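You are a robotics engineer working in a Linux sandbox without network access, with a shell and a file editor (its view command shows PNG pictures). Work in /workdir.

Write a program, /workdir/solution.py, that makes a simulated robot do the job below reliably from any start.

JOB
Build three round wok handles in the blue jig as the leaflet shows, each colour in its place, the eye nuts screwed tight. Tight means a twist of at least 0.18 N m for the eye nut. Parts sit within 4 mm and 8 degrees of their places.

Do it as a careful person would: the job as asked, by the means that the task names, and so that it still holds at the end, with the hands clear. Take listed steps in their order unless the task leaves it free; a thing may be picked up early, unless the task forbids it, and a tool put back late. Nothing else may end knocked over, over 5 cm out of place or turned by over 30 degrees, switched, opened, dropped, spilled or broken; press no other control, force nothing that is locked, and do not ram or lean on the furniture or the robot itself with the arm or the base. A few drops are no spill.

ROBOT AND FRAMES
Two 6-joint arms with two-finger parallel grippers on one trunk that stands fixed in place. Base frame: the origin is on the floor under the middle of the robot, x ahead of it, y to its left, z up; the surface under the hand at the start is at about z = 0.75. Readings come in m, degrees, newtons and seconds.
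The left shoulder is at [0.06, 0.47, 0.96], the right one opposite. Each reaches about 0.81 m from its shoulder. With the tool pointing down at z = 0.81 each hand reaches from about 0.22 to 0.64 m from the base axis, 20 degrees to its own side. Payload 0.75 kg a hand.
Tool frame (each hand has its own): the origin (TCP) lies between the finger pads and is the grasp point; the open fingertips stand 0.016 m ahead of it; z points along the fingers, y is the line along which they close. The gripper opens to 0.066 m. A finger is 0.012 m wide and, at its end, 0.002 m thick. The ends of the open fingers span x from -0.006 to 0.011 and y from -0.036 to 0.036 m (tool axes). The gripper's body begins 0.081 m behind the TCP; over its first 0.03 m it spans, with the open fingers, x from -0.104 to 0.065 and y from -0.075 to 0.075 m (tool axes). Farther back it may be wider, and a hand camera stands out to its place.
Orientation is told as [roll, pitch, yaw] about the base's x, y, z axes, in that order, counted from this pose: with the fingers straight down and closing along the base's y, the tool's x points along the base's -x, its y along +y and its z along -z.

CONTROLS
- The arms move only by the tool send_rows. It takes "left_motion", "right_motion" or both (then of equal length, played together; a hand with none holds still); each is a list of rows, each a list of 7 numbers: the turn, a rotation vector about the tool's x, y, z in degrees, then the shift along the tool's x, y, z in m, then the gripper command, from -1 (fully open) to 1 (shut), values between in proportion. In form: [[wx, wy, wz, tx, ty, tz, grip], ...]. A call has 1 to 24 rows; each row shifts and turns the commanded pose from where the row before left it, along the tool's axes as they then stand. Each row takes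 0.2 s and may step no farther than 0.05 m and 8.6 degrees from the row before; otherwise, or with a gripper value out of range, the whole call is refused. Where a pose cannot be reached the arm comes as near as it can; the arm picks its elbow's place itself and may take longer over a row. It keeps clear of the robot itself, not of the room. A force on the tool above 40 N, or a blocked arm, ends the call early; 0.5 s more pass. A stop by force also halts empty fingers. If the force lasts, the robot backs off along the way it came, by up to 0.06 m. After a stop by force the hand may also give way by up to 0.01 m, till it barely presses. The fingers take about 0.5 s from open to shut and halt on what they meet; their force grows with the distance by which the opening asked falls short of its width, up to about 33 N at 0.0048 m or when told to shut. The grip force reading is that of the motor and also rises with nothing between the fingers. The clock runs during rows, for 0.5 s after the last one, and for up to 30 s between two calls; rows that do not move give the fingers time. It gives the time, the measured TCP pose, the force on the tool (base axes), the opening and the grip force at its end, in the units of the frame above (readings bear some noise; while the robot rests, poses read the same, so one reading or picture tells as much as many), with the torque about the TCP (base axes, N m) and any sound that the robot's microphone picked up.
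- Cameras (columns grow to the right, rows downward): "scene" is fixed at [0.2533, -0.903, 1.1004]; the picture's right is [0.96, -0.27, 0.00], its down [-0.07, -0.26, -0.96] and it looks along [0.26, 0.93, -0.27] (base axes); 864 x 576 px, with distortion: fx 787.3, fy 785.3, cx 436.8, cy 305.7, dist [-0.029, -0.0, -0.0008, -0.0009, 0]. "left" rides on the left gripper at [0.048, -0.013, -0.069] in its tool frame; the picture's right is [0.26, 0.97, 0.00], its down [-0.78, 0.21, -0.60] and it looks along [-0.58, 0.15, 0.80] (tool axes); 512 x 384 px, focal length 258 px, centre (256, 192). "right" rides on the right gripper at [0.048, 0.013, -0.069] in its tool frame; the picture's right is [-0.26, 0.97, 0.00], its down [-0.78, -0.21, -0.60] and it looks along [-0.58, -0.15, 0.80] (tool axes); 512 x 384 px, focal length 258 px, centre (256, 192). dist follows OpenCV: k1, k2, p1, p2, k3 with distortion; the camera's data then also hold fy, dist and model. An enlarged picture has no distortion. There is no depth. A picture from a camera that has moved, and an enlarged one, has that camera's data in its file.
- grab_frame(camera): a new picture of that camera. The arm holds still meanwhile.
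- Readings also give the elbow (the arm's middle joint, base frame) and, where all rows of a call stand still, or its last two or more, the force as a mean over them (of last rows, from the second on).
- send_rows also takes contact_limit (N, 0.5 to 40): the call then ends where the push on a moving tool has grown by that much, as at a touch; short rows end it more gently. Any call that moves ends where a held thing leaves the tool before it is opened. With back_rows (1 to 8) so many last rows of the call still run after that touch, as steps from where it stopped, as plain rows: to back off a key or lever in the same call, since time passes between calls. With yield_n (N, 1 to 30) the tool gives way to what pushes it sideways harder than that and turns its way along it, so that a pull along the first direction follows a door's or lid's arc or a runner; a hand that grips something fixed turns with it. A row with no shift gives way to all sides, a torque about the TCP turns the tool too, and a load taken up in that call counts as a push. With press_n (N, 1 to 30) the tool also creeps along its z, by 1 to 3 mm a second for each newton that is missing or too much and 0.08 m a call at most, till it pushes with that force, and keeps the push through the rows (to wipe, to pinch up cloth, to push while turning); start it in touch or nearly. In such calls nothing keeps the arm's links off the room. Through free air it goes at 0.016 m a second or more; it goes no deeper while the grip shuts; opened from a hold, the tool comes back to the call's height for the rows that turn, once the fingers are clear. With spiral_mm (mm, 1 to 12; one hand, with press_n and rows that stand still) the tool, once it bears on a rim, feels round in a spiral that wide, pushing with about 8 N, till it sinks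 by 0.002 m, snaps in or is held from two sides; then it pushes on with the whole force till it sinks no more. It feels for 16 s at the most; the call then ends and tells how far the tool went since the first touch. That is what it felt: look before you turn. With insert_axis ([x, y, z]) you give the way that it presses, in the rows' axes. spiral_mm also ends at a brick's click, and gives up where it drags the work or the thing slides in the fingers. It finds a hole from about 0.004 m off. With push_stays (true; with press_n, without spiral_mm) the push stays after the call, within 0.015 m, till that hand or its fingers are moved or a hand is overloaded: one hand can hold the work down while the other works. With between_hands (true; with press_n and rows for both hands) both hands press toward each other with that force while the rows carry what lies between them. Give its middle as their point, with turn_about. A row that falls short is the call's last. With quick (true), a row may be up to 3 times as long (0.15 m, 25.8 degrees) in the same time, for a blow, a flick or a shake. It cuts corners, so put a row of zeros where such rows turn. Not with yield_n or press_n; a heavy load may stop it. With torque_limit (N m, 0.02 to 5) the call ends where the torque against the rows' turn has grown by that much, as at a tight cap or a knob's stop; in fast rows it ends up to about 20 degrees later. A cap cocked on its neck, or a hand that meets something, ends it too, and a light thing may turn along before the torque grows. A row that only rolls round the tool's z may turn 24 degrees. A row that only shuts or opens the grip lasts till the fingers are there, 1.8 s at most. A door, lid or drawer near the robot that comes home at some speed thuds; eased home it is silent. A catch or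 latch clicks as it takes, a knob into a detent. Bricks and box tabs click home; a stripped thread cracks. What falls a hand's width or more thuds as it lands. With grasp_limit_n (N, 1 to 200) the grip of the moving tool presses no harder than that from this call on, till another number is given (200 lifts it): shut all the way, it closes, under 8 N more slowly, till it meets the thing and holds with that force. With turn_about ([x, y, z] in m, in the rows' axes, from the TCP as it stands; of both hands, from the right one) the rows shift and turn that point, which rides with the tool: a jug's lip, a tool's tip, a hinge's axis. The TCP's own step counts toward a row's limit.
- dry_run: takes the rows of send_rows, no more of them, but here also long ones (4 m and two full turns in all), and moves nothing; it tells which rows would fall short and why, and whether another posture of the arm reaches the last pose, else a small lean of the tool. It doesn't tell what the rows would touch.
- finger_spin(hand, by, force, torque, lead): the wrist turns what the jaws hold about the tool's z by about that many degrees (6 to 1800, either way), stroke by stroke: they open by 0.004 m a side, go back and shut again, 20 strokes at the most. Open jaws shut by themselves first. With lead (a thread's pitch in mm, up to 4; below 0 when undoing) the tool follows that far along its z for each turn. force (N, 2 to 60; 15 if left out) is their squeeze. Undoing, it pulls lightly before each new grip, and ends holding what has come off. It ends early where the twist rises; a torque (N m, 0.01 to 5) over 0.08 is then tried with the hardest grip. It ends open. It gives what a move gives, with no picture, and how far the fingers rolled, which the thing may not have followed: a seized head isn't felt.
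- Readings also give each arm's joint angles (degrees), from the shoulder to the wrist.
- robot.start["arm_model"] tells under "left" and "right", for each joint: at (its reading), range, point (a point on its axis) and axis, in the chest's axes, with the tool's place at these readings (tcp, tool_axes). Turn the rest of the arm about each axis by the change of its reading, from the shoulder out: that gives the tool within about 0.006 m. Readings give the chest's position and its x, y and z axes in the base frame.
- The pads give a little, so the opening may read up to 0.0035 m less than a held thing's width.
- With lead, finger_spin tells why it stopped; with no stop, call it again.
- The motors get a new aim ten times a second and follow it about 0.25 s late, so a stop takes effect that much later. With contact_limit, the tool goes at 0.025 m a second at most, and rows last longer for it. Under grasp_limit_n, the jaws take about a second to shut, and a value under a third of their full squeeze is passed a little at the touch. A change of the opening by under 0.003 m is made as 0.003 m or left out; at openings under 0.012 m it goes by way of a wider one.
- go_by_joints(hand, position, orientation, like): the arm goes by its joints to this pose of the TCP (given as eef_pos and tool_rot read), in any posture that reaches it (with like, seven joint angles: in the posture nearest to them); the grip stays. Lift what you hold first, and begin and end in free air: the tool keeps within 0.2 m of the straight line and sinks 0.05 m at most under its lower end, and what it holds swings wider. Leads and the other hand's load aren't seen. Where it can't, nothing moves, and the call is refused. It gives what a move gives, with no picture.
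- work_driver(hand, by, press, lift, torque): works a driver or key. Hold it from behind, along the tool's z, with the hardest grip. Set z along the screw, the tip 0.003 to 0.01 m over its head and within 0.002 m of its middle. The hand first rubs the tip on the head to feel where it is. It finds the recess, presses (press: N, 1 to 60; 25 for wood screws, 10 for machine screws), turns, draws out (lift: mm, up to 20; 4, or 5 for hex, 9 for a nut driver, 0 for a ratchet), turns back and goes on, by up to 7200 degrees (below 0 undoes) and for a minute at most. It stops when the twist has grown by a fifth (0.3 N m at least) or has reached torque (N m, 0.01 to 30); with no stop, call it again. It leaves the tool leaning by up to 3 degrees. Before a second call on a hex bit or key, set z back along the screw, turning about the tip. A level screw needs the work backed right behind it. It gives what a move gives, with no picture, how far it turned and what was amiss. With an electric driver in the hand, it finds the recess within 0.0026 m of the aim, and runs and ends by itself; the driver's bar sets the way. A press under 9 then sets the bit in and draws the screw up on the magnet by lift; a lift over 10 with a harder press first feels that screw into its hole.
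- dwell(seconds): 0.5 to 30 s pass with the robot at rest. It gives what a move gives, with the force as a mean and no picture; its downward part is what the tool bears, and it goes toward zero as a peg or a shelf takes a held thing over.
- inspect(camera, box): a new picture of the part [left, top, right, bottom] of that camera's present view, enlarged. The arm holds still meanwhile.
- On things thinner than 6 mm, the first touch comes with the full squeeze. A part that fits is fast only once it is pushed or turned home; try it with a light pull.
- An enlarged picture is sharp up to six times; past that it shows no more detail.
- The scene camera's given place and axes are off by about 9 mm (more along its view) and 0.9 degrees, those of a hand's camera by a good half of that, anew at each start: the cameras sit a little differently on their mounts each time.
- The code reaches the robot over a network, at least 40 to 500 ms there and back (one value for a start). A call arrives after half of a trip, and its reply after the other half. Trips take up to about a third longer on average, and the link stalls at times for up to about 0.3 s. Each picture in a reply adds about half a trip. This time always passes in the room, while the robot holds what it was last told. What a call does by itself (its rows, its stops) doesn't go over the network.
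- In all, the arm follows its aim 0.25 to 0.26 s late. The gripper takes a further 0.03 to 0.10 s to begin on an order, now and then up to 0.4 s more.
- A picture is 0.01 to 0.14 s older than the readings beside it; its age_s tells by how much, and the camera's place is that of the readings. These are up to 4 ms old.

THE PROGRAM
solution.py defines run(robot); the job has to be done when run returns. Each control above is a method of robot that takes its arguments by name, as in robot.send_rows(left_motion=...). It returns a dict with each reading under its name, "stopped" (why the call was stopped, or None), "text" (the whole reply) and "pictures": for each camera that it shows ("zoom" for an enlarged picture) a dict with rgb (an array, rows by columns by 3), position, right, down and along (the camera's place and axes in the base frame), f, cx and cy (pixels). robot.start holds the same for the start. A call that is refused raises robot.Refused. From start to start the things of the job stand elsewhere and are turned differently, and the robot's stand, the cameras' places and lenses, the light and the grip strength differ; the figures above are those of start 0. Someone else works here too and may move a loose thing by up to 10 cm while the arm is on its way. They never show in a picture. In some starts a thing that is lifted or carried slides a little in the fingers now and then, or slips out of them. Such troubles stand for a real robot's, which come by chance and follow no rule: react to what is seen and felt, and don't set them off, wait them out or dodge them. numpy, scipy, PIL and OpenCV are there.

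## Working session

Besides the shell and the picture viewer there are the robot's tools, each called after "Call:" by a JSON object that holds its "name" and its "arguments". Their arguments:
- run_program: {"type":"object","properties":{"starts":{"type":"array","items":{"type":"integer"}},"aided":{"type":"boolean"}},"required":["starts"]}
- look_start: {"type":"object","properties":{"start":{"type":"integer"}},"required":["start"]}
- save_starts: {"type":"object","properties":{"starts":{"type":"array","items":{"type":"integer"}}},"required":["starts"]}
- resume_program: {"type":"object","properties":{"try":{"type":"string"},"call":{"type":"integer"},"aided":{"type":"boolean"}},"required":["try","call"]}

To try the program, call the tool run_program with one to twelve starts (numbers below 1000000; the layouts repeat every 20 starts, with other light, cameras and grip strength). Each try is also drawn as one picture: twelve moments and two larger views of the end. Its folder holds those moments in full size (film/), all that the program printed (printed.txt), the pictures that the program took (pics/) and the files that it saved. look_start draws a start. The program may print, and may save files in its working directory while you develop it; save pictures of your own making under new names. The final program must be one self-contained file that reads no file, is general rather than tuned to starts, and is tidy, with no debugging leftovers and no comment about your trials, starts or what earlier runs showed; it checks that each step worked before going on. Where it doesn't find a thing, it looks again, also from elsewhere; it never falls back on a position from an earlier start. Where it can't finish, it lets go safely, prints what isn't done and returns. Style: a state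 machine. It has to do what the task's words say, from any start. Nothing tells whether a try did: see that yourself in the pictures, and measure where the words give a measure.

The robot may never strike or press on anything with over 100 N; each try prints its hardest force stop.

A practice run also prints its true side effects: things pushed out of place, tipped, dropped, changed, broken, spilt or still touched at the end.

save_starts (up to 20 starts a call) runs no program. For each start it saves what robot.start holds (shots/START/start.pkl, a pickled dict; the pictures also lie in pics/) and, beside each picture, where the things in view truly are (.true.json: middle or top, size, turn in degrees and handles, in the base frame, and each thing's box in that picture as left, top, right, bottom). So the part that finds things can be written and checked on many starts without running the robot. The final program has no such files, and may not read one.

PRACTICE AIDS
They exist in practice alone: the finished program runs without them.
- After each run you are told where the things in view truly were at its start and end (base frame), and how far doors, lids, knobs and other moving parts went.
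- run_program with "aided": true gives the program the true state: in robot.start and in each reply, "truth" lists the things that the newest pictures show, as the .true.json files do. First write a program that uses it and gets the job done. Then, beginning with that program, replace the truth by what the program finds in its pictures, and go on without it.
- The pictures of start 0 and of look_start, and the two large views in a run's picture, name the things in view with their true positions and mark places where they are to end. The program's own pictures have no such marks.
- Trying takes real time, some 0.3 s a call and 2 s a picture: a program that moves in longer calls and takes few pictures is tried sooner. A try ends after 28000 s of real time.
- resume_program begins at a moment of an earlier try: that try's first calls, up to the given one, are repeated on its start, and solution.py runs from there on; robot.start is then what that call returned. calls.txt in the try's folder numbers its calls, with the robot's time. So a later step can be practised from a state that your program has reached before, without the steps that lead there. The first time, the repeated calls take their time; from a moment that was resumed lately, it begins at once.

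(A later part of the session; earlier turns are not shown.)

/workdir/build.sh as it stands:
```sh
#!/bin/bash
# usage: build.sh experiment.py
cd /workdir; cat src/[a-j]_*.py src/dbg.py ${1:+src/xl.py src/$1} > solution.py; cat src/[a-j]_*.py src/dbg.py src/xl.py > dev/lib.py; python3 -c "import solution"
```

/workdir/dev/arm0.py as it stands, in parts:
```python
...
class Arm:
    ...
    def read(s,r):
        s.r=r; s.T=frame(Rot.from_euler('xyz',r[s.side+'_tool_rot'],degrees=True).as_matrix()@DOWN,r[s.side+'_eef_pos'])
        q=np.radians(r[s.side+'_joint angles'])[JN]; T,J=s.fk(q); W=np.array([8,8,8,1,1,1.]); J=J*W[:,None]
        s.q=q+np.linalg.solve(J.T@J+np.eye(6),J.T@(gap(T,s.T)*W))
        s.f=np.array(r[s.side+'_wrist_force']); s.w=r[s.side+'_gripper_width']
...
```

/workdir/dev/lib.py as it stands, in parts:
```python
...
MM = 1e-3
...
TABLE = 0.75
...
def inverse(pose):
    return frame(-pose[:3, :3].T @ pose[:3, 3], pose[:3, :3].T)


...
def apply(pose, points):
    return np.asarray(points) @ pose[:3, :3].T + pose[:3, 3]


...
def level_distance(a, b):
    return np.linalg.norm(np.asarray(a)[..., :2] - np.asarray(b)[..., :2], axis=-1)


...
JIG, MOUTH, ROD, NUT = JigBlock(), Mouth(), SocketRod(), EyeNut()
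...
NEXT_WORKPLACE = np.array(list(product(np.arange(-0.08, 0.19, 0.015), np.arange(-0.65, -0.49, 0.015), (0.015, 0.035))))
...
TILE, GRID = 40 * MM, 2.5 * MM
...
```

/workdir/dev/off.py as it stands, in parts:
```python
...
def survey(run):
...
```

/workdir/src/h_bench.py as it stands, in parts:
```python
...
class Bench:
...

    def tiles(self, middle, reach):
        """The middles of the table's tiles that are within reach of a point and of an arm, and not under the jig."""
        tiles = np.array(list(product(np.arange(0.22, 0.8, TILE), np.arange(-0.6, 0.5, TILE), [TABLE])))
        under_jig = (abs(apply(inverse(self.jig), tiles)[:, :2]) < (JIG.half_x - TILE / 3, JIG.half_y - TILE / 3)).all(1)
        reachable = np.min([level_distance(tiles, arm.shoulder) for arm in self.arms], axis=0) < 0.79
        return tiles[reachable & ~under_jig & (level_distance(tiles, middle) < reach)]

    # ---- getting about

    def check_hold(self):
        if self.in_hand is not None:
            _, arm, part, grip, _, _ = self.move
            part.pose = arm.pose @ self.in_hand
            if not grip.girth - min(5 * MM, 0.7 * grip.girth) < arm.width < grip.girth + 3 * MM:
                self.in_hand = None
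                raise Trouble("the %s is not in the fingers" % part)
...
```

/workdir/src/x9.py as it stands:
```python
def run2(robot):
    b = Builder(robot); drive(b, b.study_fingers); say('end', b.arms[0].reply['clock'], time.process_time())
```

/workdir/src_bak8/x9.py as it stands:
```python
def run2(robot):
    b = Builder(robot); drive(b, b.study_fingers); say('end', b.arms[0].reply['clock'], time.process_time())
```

```bash
cd /workdir && python3 - <<'EOF'
p='src/h_bench.py'; s=open(p).read()
old=s[s.index('    def tiles(self, middle, reach):'):s.index('    # ---- getting about')]
new='''    def tiles(self, middle, reach):
        """The middles of the bare table's tiles that are within reach of a point and of an arm."""
        tiles = np.array(list(product(np.arange(0.22, 0.8, TILE), np.arange(-0.6, 0.5, TILE), [TABLE])))
        under_jig = (abs(apply(inverse(self.jig), tiles)[:, :2]) < (JIG.half_x - TILE / 3, JIG.half_y - TILE / 3)).all(1)
        next_door = level_distance(tiles[:, None], self.jig[:3, 3] + NEXT_WORKPLACE).min(1) < 11 * MM
        reachable = np.min([level_distance(tiles, arm.shoulder) for arm in self.arms], axis=0) < 0.79
        return tiles[reachable & ~under_jig & ~next_door & (level_distance(tiles, middle) < reach)]

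'''
s=s.replace(old,new); open(p,'w').write(s)
EOF
./build.sh x9.py; cd dev; python3 - <<'EOF'
from off import *
b,T=survey('035'); t=b.tiles(b.jig[:3,3],np.inf); print(b.jig[:3,3]); 
for y in (-.6,-.56,-.52,-.48): print(y,t[abs(t[:,1]-y)<.01,0])
EOF
sed -n 1,455p ../final_v2.py.txt
```

```text
[ 0.5  -0.02  0.75]
-0.6 [0.22 0.26 0.3  0.34 0.38 0.74 0.78]
-0.56 [0.22 0.26 0.3  0.34 0.38 0.7  0.74 0.78]
-0.52 [0.22 0.26 0.3  0.34 0.38 0.7  0.74 0.78]
-0.48 [0.22 0.26 0.3  0.34 0.38 0.42 0.46 0.5  0.54 0.58 0.62 0.66 0.7  0.74 0.78]
"""Builds three round wok handles in the blue jig, as the leaflet shows."""
from collections import namedtuple
from itertools import combinations, product

import cv2
import numpy as np
from scipy.optimize import least_squares
from scipy.spatial import ConvexHull
from scipy.spatial.transform import Rotation

MM = 1e-3
DEG = np.pi / 180
TABLE = 0.75
UP = np.array([0.0, 0.0, 1.0])
FINGERS_DOWN = np.diag([-1.0, 1.0, -1.0])


# ---------------------------------------------------------------- geometry

def turn(vector):
    return cv2.Rodrigues(np.asarray(vector, float))[0]


def turn_vector(matrix):
    return Rotation.from_matrix(matrix).as_rotvec()


def frame(place=(0, 0, 0), axes=None):
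    pose = np.eye(4)
    pose[:3, 3] = place
    if axes is not None:
        pose[:3, :3] = axes
    return pose


def frame_from_columns(place, columns):
    return frame(place, Rotation.from_matrix(np.transpose(columns)).as_matrix())


def inverse(pose):
    return frame(-pose[:3, :3].T @ pose[:3, 3], pose[:3, :3].T)


def nudge(six):
    return frame(six[:3], turn(six[3:6]))


def moved(pose, shift):
    return frame(shift) @ pose


def apply(pose, points):
    return np.asarray(points) @ pose[:3, :3].T + pose[:3, 3]


def unit(vectors):
    return vectors / np.maximum(np.linalg.norm(vectors, axis=-1, keepdims=True), 1e-12)


def difference(start, end):
    """Shift and turn, in base axes, that lead from one pose to the other."""
    return np.r_[end[:3, 3] - start[:3, 3], turn_vector(end[:3, :3] @ start[:3, :3].T)]


def alike(first, second, shift, angle):
    step = abs(difference(first, second))
    return step[:3].max() < shift and step[3:].max() < angle


def between(start, end, share):
    step = difference(start, end) * share
    return frame(start[:3, 3] + step[:3], turn(step[3:]) @ start[:3, :3])


def steps_needed(start, end, shift, angle):
    step = difference(start, end)
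    return max(1, int(np.ceil(max(np.linalg.norm(step[:3]) / shift, np.linalg.norm(step[3:]) / angle))))


def heading(angle):
    return np.array([np.cos(angle), np.sin(angle), 0.0])


def yaw_of(pose):
    return np.arctan2(pose[1, 0], pose[0, 0])


def hand_axes(azimuth, lean):
    """Fingers down, leaning toward the azimuth, and closing along a level line."""
    return turn(UP * azimuth) @ turn([0, -lean, 0]) @ FINGERS_DOWN


def wrapped(angle, period=2 * np.pi):
    return (angle + period / 2) % period - period / 2


def jaw_heading(pose):
    """The level direction of the plane between the jaws."""
    return np.arctan2(-pose[0, 1], pose[1, 1])


def roll_into_plane(pose, yaw):
    """The roll, from a sixth of a turn back to a third forward, that lines the jaws up with an upright plane."""
    along_x, along_y, _ = heading(yaw + np.pi / 2) @ pose[:3, :3]
    return wrapped(np.arctan2(-along_x, along_y) - 30 * DEG, np.pi) + 30 * DEG


def level_distance(a, b):
    return np.linalg.norm(np.asarray(a)[..., :2] - np.asarray(b)[..., :2], axis=-1)


# ---------------------------------------------------------------- shapes
# A shape gives the edges that an eye at a given place sees, as points and tangents. Sizes are written in mm.

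SIGHT_STEPS = np.r_[0.3, 0.6, 1, 1.5, 2:12, 12:70:2.5] * MM


def line(start, end, spacing):
    count = max(1, int(round(np.linalg.norm(end - start) / spacing)))
    shares = (np.arange(count)[:, None] + 0.5) / count
    return start + shares * (end - start), np.tile(unit(end - start), (count, 1))


def circle(radius, centre, spacing):
    a = np.linspace(0, 2 * np.pi, max(8, int(2 * np.pi * radius / spacing)), endpoint=False)
    return centre + radius * np.c_[np.cos(a), np.sin(a), 0 * a], np.c_[-np.sin(a), np.cos(a), 0 * a]


def corners(half_x, half_y, centre):
    return centre + np.array([(-1, -1, 0), (1, -1, 0), (1, 1, 0), (-1, 1, 0)]) * (half_x, half_y, 0)


def rectangle(half_x, half_y, centre, spacing):
    points = corners(half_x, half_y, centre)
    return [line(a, b, spacing) for a, b in zip(points, np.roll(points, 1, 0))]


def box(half_x, half_y, height, spacing):
    uprights = [line(foot, foot + UP * height, spacing) for foot in corners(half_x, half_y, 0)]
    return rectangle(half_x, half_y, 0, spacing) + rectangle(half_x, half_y, UP * height, spacing) + uprights


class Shape:
    def edges(self, eye, spacing):
        raise NotImplementedError

    def contains(self, points):
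        return np.zeros(points.shape[:-1], bool)

    def hides(self, points, eye):
        return self.contains(points[:, None] + SIGHT_STEPS[:, None] * unit(eye - points)[:, None]).any(1)

    def outline(self, eye, spacing):
        points, tangents = map(np.vstack, zip(*self.edges(eye, spacing)))
        seen = ~self.hides(points, eye)
        return points[seen], tangents[seen]


class Turned(Shape):
    """A round body: its profile as (radius, height) from the foot up, and the circles that show as edges.

    The bulk is a profile that holds the whole body. The body looks the same after each turn by its period."""
    period = 0

    def __init__(self, profile, circles, bulk=None):
        self.profile, self.circles, bulk = (np.array(v, float).reshape(-1, 2) * MM for v in (profile, circles, bulk or profile))
        self.radius, self.height = np.vstack([bulk, self.circles]).max(0)
        self.middle_height = min(self.height, 0.06) / 2
        levels = np.vstack([bulk] + [line(a, b, 8 * MM)[0] for a, b in zip(bulk, bulk[1:])])
        self.skin = np.vstack([circle(radius, UP * height, 8 * MM)[0] for radius, height in levels])

    def contains(self, points):
        heights = self.profile[:, 1] + np.arange(len(self.profile)) * 1e-8
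        radii = np.interp(points[..., 2], heights, self.profile[:, 0], left=0, right=0)
        return np.hypot(points[..., 0], points[..., 1]) < radii - 0.06 * MM

    def edges(self, eye, spacing):
        found = [circle(radius, UP * height, spacing) for radius, height in self.circles]
        for (r0, z0), (r1, z1) in zip(self.profile, self.profile[1:]):
            if z1 - z0 < 1.2 * MM:
                continue
            cosine = (r0 + (r1 - r0) / (z1 - z0) * (eye[2] - z0)) / max(np.hypot(*eye[:2]), 1e-9)
            for side in (-1, 1) if abs(cosine) < 1 else ():
                out = heading(np.arctan2(eye[1], eye[0]) + side * np.arccos(cosine))
                found.append(line(out * r0 + UP * z0, out * r1 + UP * z1, spacing))
        return found


class SocketRod(Turned):
    """A square foot, a collar and a long shank."""
    period, half_foot, chamfer, foot = np.pi / 2, 7.67 * MM, 2 * MM, 22 * MM

    def __init__(self):
        super().__init__([(11, 22), (11, 35), (3, 35), (3, 158.8), (1.8, 160)], [(11, 22), (11, 35), (3, 158.8)],
                         [(11.3, 0), (11.3, 35), (3, 35), (3, 160)])

    def contains(self, points):
        half = np.array([self.half_foot, self.half_foot, self.foot / 2])
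        return super().contains(points) | (abs(points - UP * half[2]) < half - 0.06 * MM).all(-1)

    def edges(self, eye, spacing):
        foot = box(self.half_foot, self.half_foot, self.foot - self.chamfer, spacing)
        return super().edges(eye, spacing) + [(points + UP * self.chamfer, tangents) for points, tangents in foot]


class EyeNut(Turned):
    """A collar with a ring on top; the ring lies in the x-z plane."""
    period, ring, tube, eye_height = np.pi, 12 * MM, 2.5 * MM, 25.5 * MM

    def __init__(self):
        collar = [(9, 0), (9, 10.7), (8.2, 13.5)]
        super().__init__(collar, collar, [(9, 0), (9, 12), (14.5, 21), (14.5, 30), (7, 40)])

    def contains(self, points):
        off_ring = np.hypot(np.hypot(points[..., 0], points[..., 2] - self.eye_height) - self.ring, points[..., 1])
        return super().contains(points) | (off_ring < self.tube - 0.15 * MM)

    def edges(self, eye, spacing):
        points, tangents = (v[:, [0, 2, 1]] for v in circle(self.ring, 0, spacing))
        points = points + UP * self.eye_height
        across = unit(np.cross(tangents, eye - points)) * self.tube
        return super().edges(eye, spacing) + [(points + across, tangents), (points - across, tangents)]


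class Mouth(Shape):
    """The rim of one of the jig's pockets."""
    half = 8.4 * MM

    def edges(self, eye, spacing):
        return rectangle(self.half, self.half, 0, spacing)


class JigBlock(Shape):
    half_x, half_y, height, floor, pitch = np.array([32, 125, 25.7, 6, 85]) * MM
    dot, dot_radius = np.array([-20, 113, 25.7]) * MM, 6 * MM

    def hull(self):
        return np.vstack([corners(self.half_x, self.half_y, UP * z) for z in (0, self.height)])

    def mouth(self, place):
        return np.array([0, (1 - place) * self.pitch, self.height])

    def skin(self):
        across, along = np.meshgrid(np.linspace(-1, 1, 7) * self.half_x, np.linspace(-1, 1, 29) * (self.half_y + 0.02))
        return np.vstack([np.c_[across.ravel(), along.ravel(), np.full(across.size, z)] for z in (self.height / 2, self.height)])

    def contains(self, points):
        return (abs(points) < np.array([self.half_x, self.half_y, self.height]) - 0.1 * MM).all(-1)

    def edges(self, eye, spacing):
        found = box(self.half_x, self.half_y, self.height, 2 * spacing) + [circle(self.dot_radius, self.dot, spacing)]
        for place in range(3):
            found += rectangle(Mouth.half, Mouth.half, self.mouth(place), spacing)
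        return found


class Fingers(Shape):
    """Both fingers, in the tool's frame."""
    SHARP = [[(8.3, 0, 15.7), (-1.5, 0, 15.7)], [(-1.5, 0, 15.7), (-15.7, 4, -25)], [(8.3, 2.2, 15.7), (15.6, 17.7, -20)]]
    BULK = [[(8.3, 0, 15.7), (-1.5, 0, 15.7), (8.3, 2.2, 15.7), (-27, 5, -55), (23, 5, -55), (23, 34, -55), (-27, 34, -55)],
            [(25, 3, -30), (25, 26, -30), (28, 3, -42), (28, 34, -42), (15, 3, -60), (15, 34, -60)]]

    def __init__(self, width):
        self.width = width

    def both(self, groups):
        return [(np.array(g) * MM + (0, self.width / 2, 0)) * (1, side, 1) for g in groups for side in (-1, 1)]

    def edges(self, eye, spacing):
        return [line(a + 0.07 * (b - a), b - 0.07 * (b - a), np.linalg.norm(b - a) / 16) for a, b in self.both(self.SHARP)]


JIG, MOUTH, ROD, NUT = JigBlock(), Mouth(), SocketRod(), EyeNut()
TIP = Turned([(3, -45), (3, -1.2), (1.8, 0)], [(3, -12.2), (1.8, 0)])
GUARD = Turned([(20, 0), (20, 2.2), (15.7, 2.2), (15.7, 11.5)], [(4.8, 0), (20, 0), (20, 2.2), (15.7, 2.2), (15.7, 11.5), (4.8, 12)])
LONG = Turned([(13.9, 0), (15.2, 15.5), (15.7, 31), (15.2, 46.5), (13.9, 62)], [(13.9, 0), (13.9, 62), (4.8, 62)])
BAND = Turned([(15.2, 0), (15.7, 0.5), (15.7, 11.5)], [(15.7, 0.5), (15.7, 11.5), (4.8, 12)])
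END = Turned([(14.75, 0), (15.7, 10), (15.45, 17), (14.6, 23), (13.1, 27), (10.3, 30)], [(14.75, 0), (10.3, 30), (4.8, 30)])
CROWN = Turned([(r, z - 39) for r, z in END.profile / MM] + [(3, -9), (3, -1.2), (1.8, 0)], [(10.3, -9), (4.8, -9), (1.8, 0)])


# ---------------------------------------------------------------- pictures

class View:
    """A picture of a hand's camera, with the arm's joint angles and opening at that moment."""

    def __init__(self, picture, arm, joints, width):
        self.arm, self.joints, self.width = arm, joints, width
        self.focal, self.centre = picture["f"], np.array([picture["cx"], picture["cy"]]) - 0.5
        self.rgb = np.asarray(picture["rgb"])
        logs = np.log(self.rgb.astype(np.float32) + 25)
        tones = np.dstack([logs.mean(2), 1.5 * (logs[..., 0] - logs[..., 1]), 1.5 * (logs[..., 1] - logs[..., 2])])
        tones = cv2.GaussianBlur(tones, (0, 0), 0.9)
        self.slopes = [cv2.Sobel(tones, -1, 1, 0, scale=1 / 8), cv2.Sobel(tones, -1, 0, 1, scale=1 / 8)]
        self.free = np.ones(self.rgb.shape[:2], np.uint8)
        self.maps, self.camera = None, arm.camera(joints)

    def project(self, points):
        """Pixels of points that are given in the camera's frame."""
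        return self.focal * points[..., :2] / np.maximum(points[..., 2:], 2 * MM) + self.centre

    def pixels(self, points):
        return self.project(apply(inverse(self.camera), points))

    def on_level(self, pixels, height):
        camera = self.camera
        rays = np.c_[(pixels - self.centre) / self.focal, np.ones(len(pixels))] @ camera[:3, :3].T
        return camera[:3, 3] + rays * (height - camera[2, 3]) / np.minimum(rays[:, 2:], -1e-3)

    def patch(self, points, margin=0):
        """Mask of the hull of points that are given in the camera's frame."""
        hull = cv2.convexHull(np.clip(self.project(points), -2e4, 2e4).round().astype(np.int32))
        mask = cv2.fillConvexPoly(np.zeros_like(self.free), hull, 1)
        return cv2.polylines(mask, [hull], True, 1, 2 * margin + 1)

    def leave_out(self, points, margin=2):
        """Disregards the part of the picture that the hull of these points covers."""
        self.free = self.free & (1 - self.patch(apply(inverse(self.camera), points), margin + int(self.focal / 150)))

    def leave_out_fingers(self, tool, width):
        for points in Fingers(width).both(Fingers.BULK):
            self.leave_out(apply(tool, points))

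    def shows(self, pixels):
        rows, columns = self.free.shape
        inside = ((pixels > 3) & (pixels < (columns - 4, rows - 4))).all(-1)
        whole = pixels[inside].round().astype(int)
        inside[inside] = self.free[whole[:, 1], whole[:, 0]] > 0
        return inside

    def slope_along(self, pixels, directions):
        """How fast brightness and colour change at these pixels along these directions."""
        u, v = pixels[..., 0].astype(np.float32), pixels[..., 1].astype(np.float32)
        return sum(cv2.remap(self.slopes[k], u, v, cv2.INTER_LINEAR) * directions[..., k, None] for k in (0, 1))

    def edge_maps(self):
        """For each of eight directions, how clearly an edge across it lies near each pixel (0 to 255)."""
        if self.maps is None:
            self.maps = []
            for cosine, sine, _ in map(heading, np.arange(8) * np.pi / 8):
                across = np.linalg.norm(self.slopes[0] * cosine + self.slopes[1] * sine, axis=2)
                along = np.linalg.norm(self.slopes[1] * cosine - self.slopes[0] * sine, axis=2)
                clear = np.maximum(across - along, 0)
                clear = cv2.dilate(np.uint8(255 * clear / (clear + 0.02)), np.ones((3, 3)))
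                self.maps.append(cv2.GaussianBlur(clear, (0, 0), 1))
            self.maps = np.array(self.maps)
        return self.maps

    def colour_at(self, points):
        pixels = self.pixels(points)
        whole = pixels[self.shows(pixels)].round().astype(int)
        return np.median(self.rgb[whole[:, 1], whole[:, 0]], axis=0) + 5.0 if len(whole) else np.full(3, np.nan)

    def blue(self):
        """Mask of what has the jig's colour, judged against the table."""
        logs = np.log(cv2.GaussianBlur(self.rgb, (0, 0), 1.2).astype(np.float32) + 8)
        coolness = logs[..., 2] - logs[..., 0]
        return (coolness > np.percentile(coolness[self.free > 0], 20) + 0.53).astype(np.uint8) * self.free


Sight = namedtuple("Sight", "view shape pose")
Fit = namedtuple("Fit", "values support spread")


def contour(sight, apart=4):
    """The shape's visible edge points, with their pixels and their normals in the picture."""
    view, shape, pose = sight
    spacing = apart * max(np.linalg.norm(pose[:3, 3]), 0.05) / view.focal
    points, tangents = shape.outline(inverse(pose)[:3, 3], spacing)
    ahead = apply(pose, points)
    pixels = view.project(ahead)
    shown = view.shows(pixels) & (ahead[:, 2] > 0.02)
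    along = unit(view.project(apply(pose, points + 0.1 * MM * tangents)) - pixels)[shown]
    return points[shown], pixels[shown], np.c_[along[:, 1], -along[:, 0]]


def direction_bins(normals):
    return (np.arctan2(normals[..., 1], normals[..., 0]) * 8 / np.pi).round().astype(int) % 8


def best_shift(sight, reach):
    """The shift across the line of sight, of up to reach m, that lays the shape best on the picture's edges."""
    view, _, pose = sight
    points, pixels, normals = contour(sight)
    if len(points) < 4:
        return np.zeros(3)
    metres = np.median(apply(pose, points)[:, 2]) / view.focal
    span = int(reach / metres) + 1
    maps = np.pad(np.where(view.free, view.edge_maps(), np.uint8(40)), ((0, 0), (span, span), (span, span)), constant_values=40)
    votes = np.zeros((2 * span + 1, 2 * span + 1), np.float32)
    for (u, v), direction in zip(pixels.round().astype(int), direction_bins(normals)):
        votes += maps[direction, v:v + 2 * span + 1, u:u + 2 * span + 1]
    offsets = np.arange(-span, span + 1) ** 2 / span ** 2
    return np.r_[np.subtract(cv2.minMaxLoc(votes * (1 - 0.12 * (offsets + offsets[:, None])))[3], span) * metres, 0]


def nearest_edges(view, pixels, normals, reach):
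    """How far along each normal the best edge lies, and how clear that edge is (0 to 1)."""
    offsets = np.arange(-np.ceil(2.5 * reach) - 1, np.ceil(2.5 * reach) + 1.1, 0.5)
    probes = pixels[:, None] + offsets[:, None] * normals[:, None]
    beside = 1.3 * np.c_[-normals[:, 1], normals[:, 0]][:, None]
    strength = np.linalg.norm(sum(view.slope_along(probes + k * beside, normals[:, None]) for k in (-1, 0, 1)), axis=2) / 3
    peak = np.zeros(strength.shape, bool)
    peak[:, 1:-1] = (strength[:, 1:-1] >= strength[:, :-2]) & (strength[:, 1:-1] > strength[:, 2:])
    merit = peak * strength ** 2.5 / (strength ** 2 + 0.02 ** 2) * np.exp(-0.5 * (offsets / reach) ** 2)
    rows, best = np.arange(len(pixels)), np.clip(merit.argmax(1), 1, len(offsets) - 2)
    before, top, after = (strength[rows, best + k] for k in (-1, 0, 1))
    fine = np.clip(0.5 * (before - after) / np.minimum(before - 2 * top + after, -1e-9), -0.5, 0.5)
    return offsets[best] + 0.5 * fine, peak[rows, best] * top ** 2 / (top ** 2 + 0.015 ** 2)


def fit_edges(model, doubt, start=None, reaches=(6, 4, 3, 2, 1.5, 1.2, 1, 1)):
    """Finds the values for which the sights that model(values) gives lie on the pictures' edges.

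    The values are expected to be zero, give or take their doubt. The result tells for each sight
    which share of its outline the picture bears out (not a number where it is out of view)."""
    doubt = np.array(doubt, float)
    scaled = np.zeros(len(doubt)) if start is None else start / doubt
    for reach in reaches:
        sights = model(scaled * doubt)
        marks = [contour(sight) for sight in sights]
        used = [k for k, mark in enumerate(marks) if len(mark[0]) > 3]
        if not used:
            return Fit(scaled * doubt, np.full(len(sights), np.nan), doubt)
        offsets, clarity = map(np.concatenate, zip(*[nearest_edges(sights[k].view, *marks[k][1:], reach) for k in used]))

        def drift(values):
            now = model(values * doubt)
            return np.concatenate([((now[k].view.project(apply(now[k].pose, marks[k][0])) - marks[k][1]) * marks[k][2]).sum(1)
                                   for k in used])

        slopes = np.stack([drift(scaled + 1e-3 * axis) * 1e3 for axis in np.eye(len(doubt))], 1)
        step = np.zeros(len(doubt))
        for _ in range(4):
            weights = clarity / (1 + ((slopes @ step - offsets) / (0.6 * reach)) ** 2) / (2 * reach) ** 2
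            normal = slopes.T @ (weights[:, None] * slopes) + np.eye(len(doubt))
            step = np.linalg.solve(normal, slopes.T @ (weights * offsets) - scaled)
        scaled = scaled + step
    borne_out = clarity * np.exp(-0.5 * ((slopes @ step - offsets) / 0.8) ** 2)
    support = np.full(len(sights), np.nan)
    support[used] = [part.mean() for part in np.split(borne_out, np.cumsum([len(marks[k][0]) for k in used])[:-1])]
    return Fit(scaled * doubt, support, np.sqrt(np.diag(np.linalg.inv(normal))) * doubt)


def sighting(view, shape, guess, reach, tilt=0.3 * DEG, spin=1e-5, depth=2 * MM):
    """The pose of a shape that one picture shows within reach of the guess, and its support."""
    to_camera = inverse(view.camera)
    pose = moved(to_camera @ guess, best_shift(Sight(view, shape, to_camera @ guess), reach))
    fit = fit_edges(lambda values: [Sight(view, shape, moved(pose, values[:3]) @ frame(axes=turn(values[3:])))],
                    [2 * MM, 2 * MM, depth, tilt, tilt, spin], reaches=(5, 4, 3, 2, 1.5, 1.2, 1))
    pose = moved(pose, fit.values[:3]) @ frame(axes=turn(fit.values[3:]))
    return view.camera @ pose, np.nan_to_num(fit.support[0])


# ---------------------------------------------------------------- arms
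```

```bash
cd /workdir && sed -i 's|next_door = level_distance(tiles\[:, None\], self.jig|next_door = level_distance(tiles[:, None] + (0, TILE / 2, 0), self.jig|' src/h_bench.py && ./build.sh x9.py && cd dev && python3 - <<'EOF'
from off import *
b,T=survey('035'); t=b.tiles(b.jig[:3,3],np.inf)
for y in (-.6,-.56,-.52): print(y,t[abs(t[:,1]-y)<.01,0])
EOF
```

```text
-0.6 [0.22 0.26 0.3  0.34 0.38 0.7  0.74 0.78]
-0.56 [0.22 0.26 0.3  0.34 0.38 0.74 0.78]
-0.52 [0.22 0.26 0.3  0.34 0.38 0.42 0.46 0.5  0.54 0.58 0.62 0.66 0.7  0.74 0.78]
```

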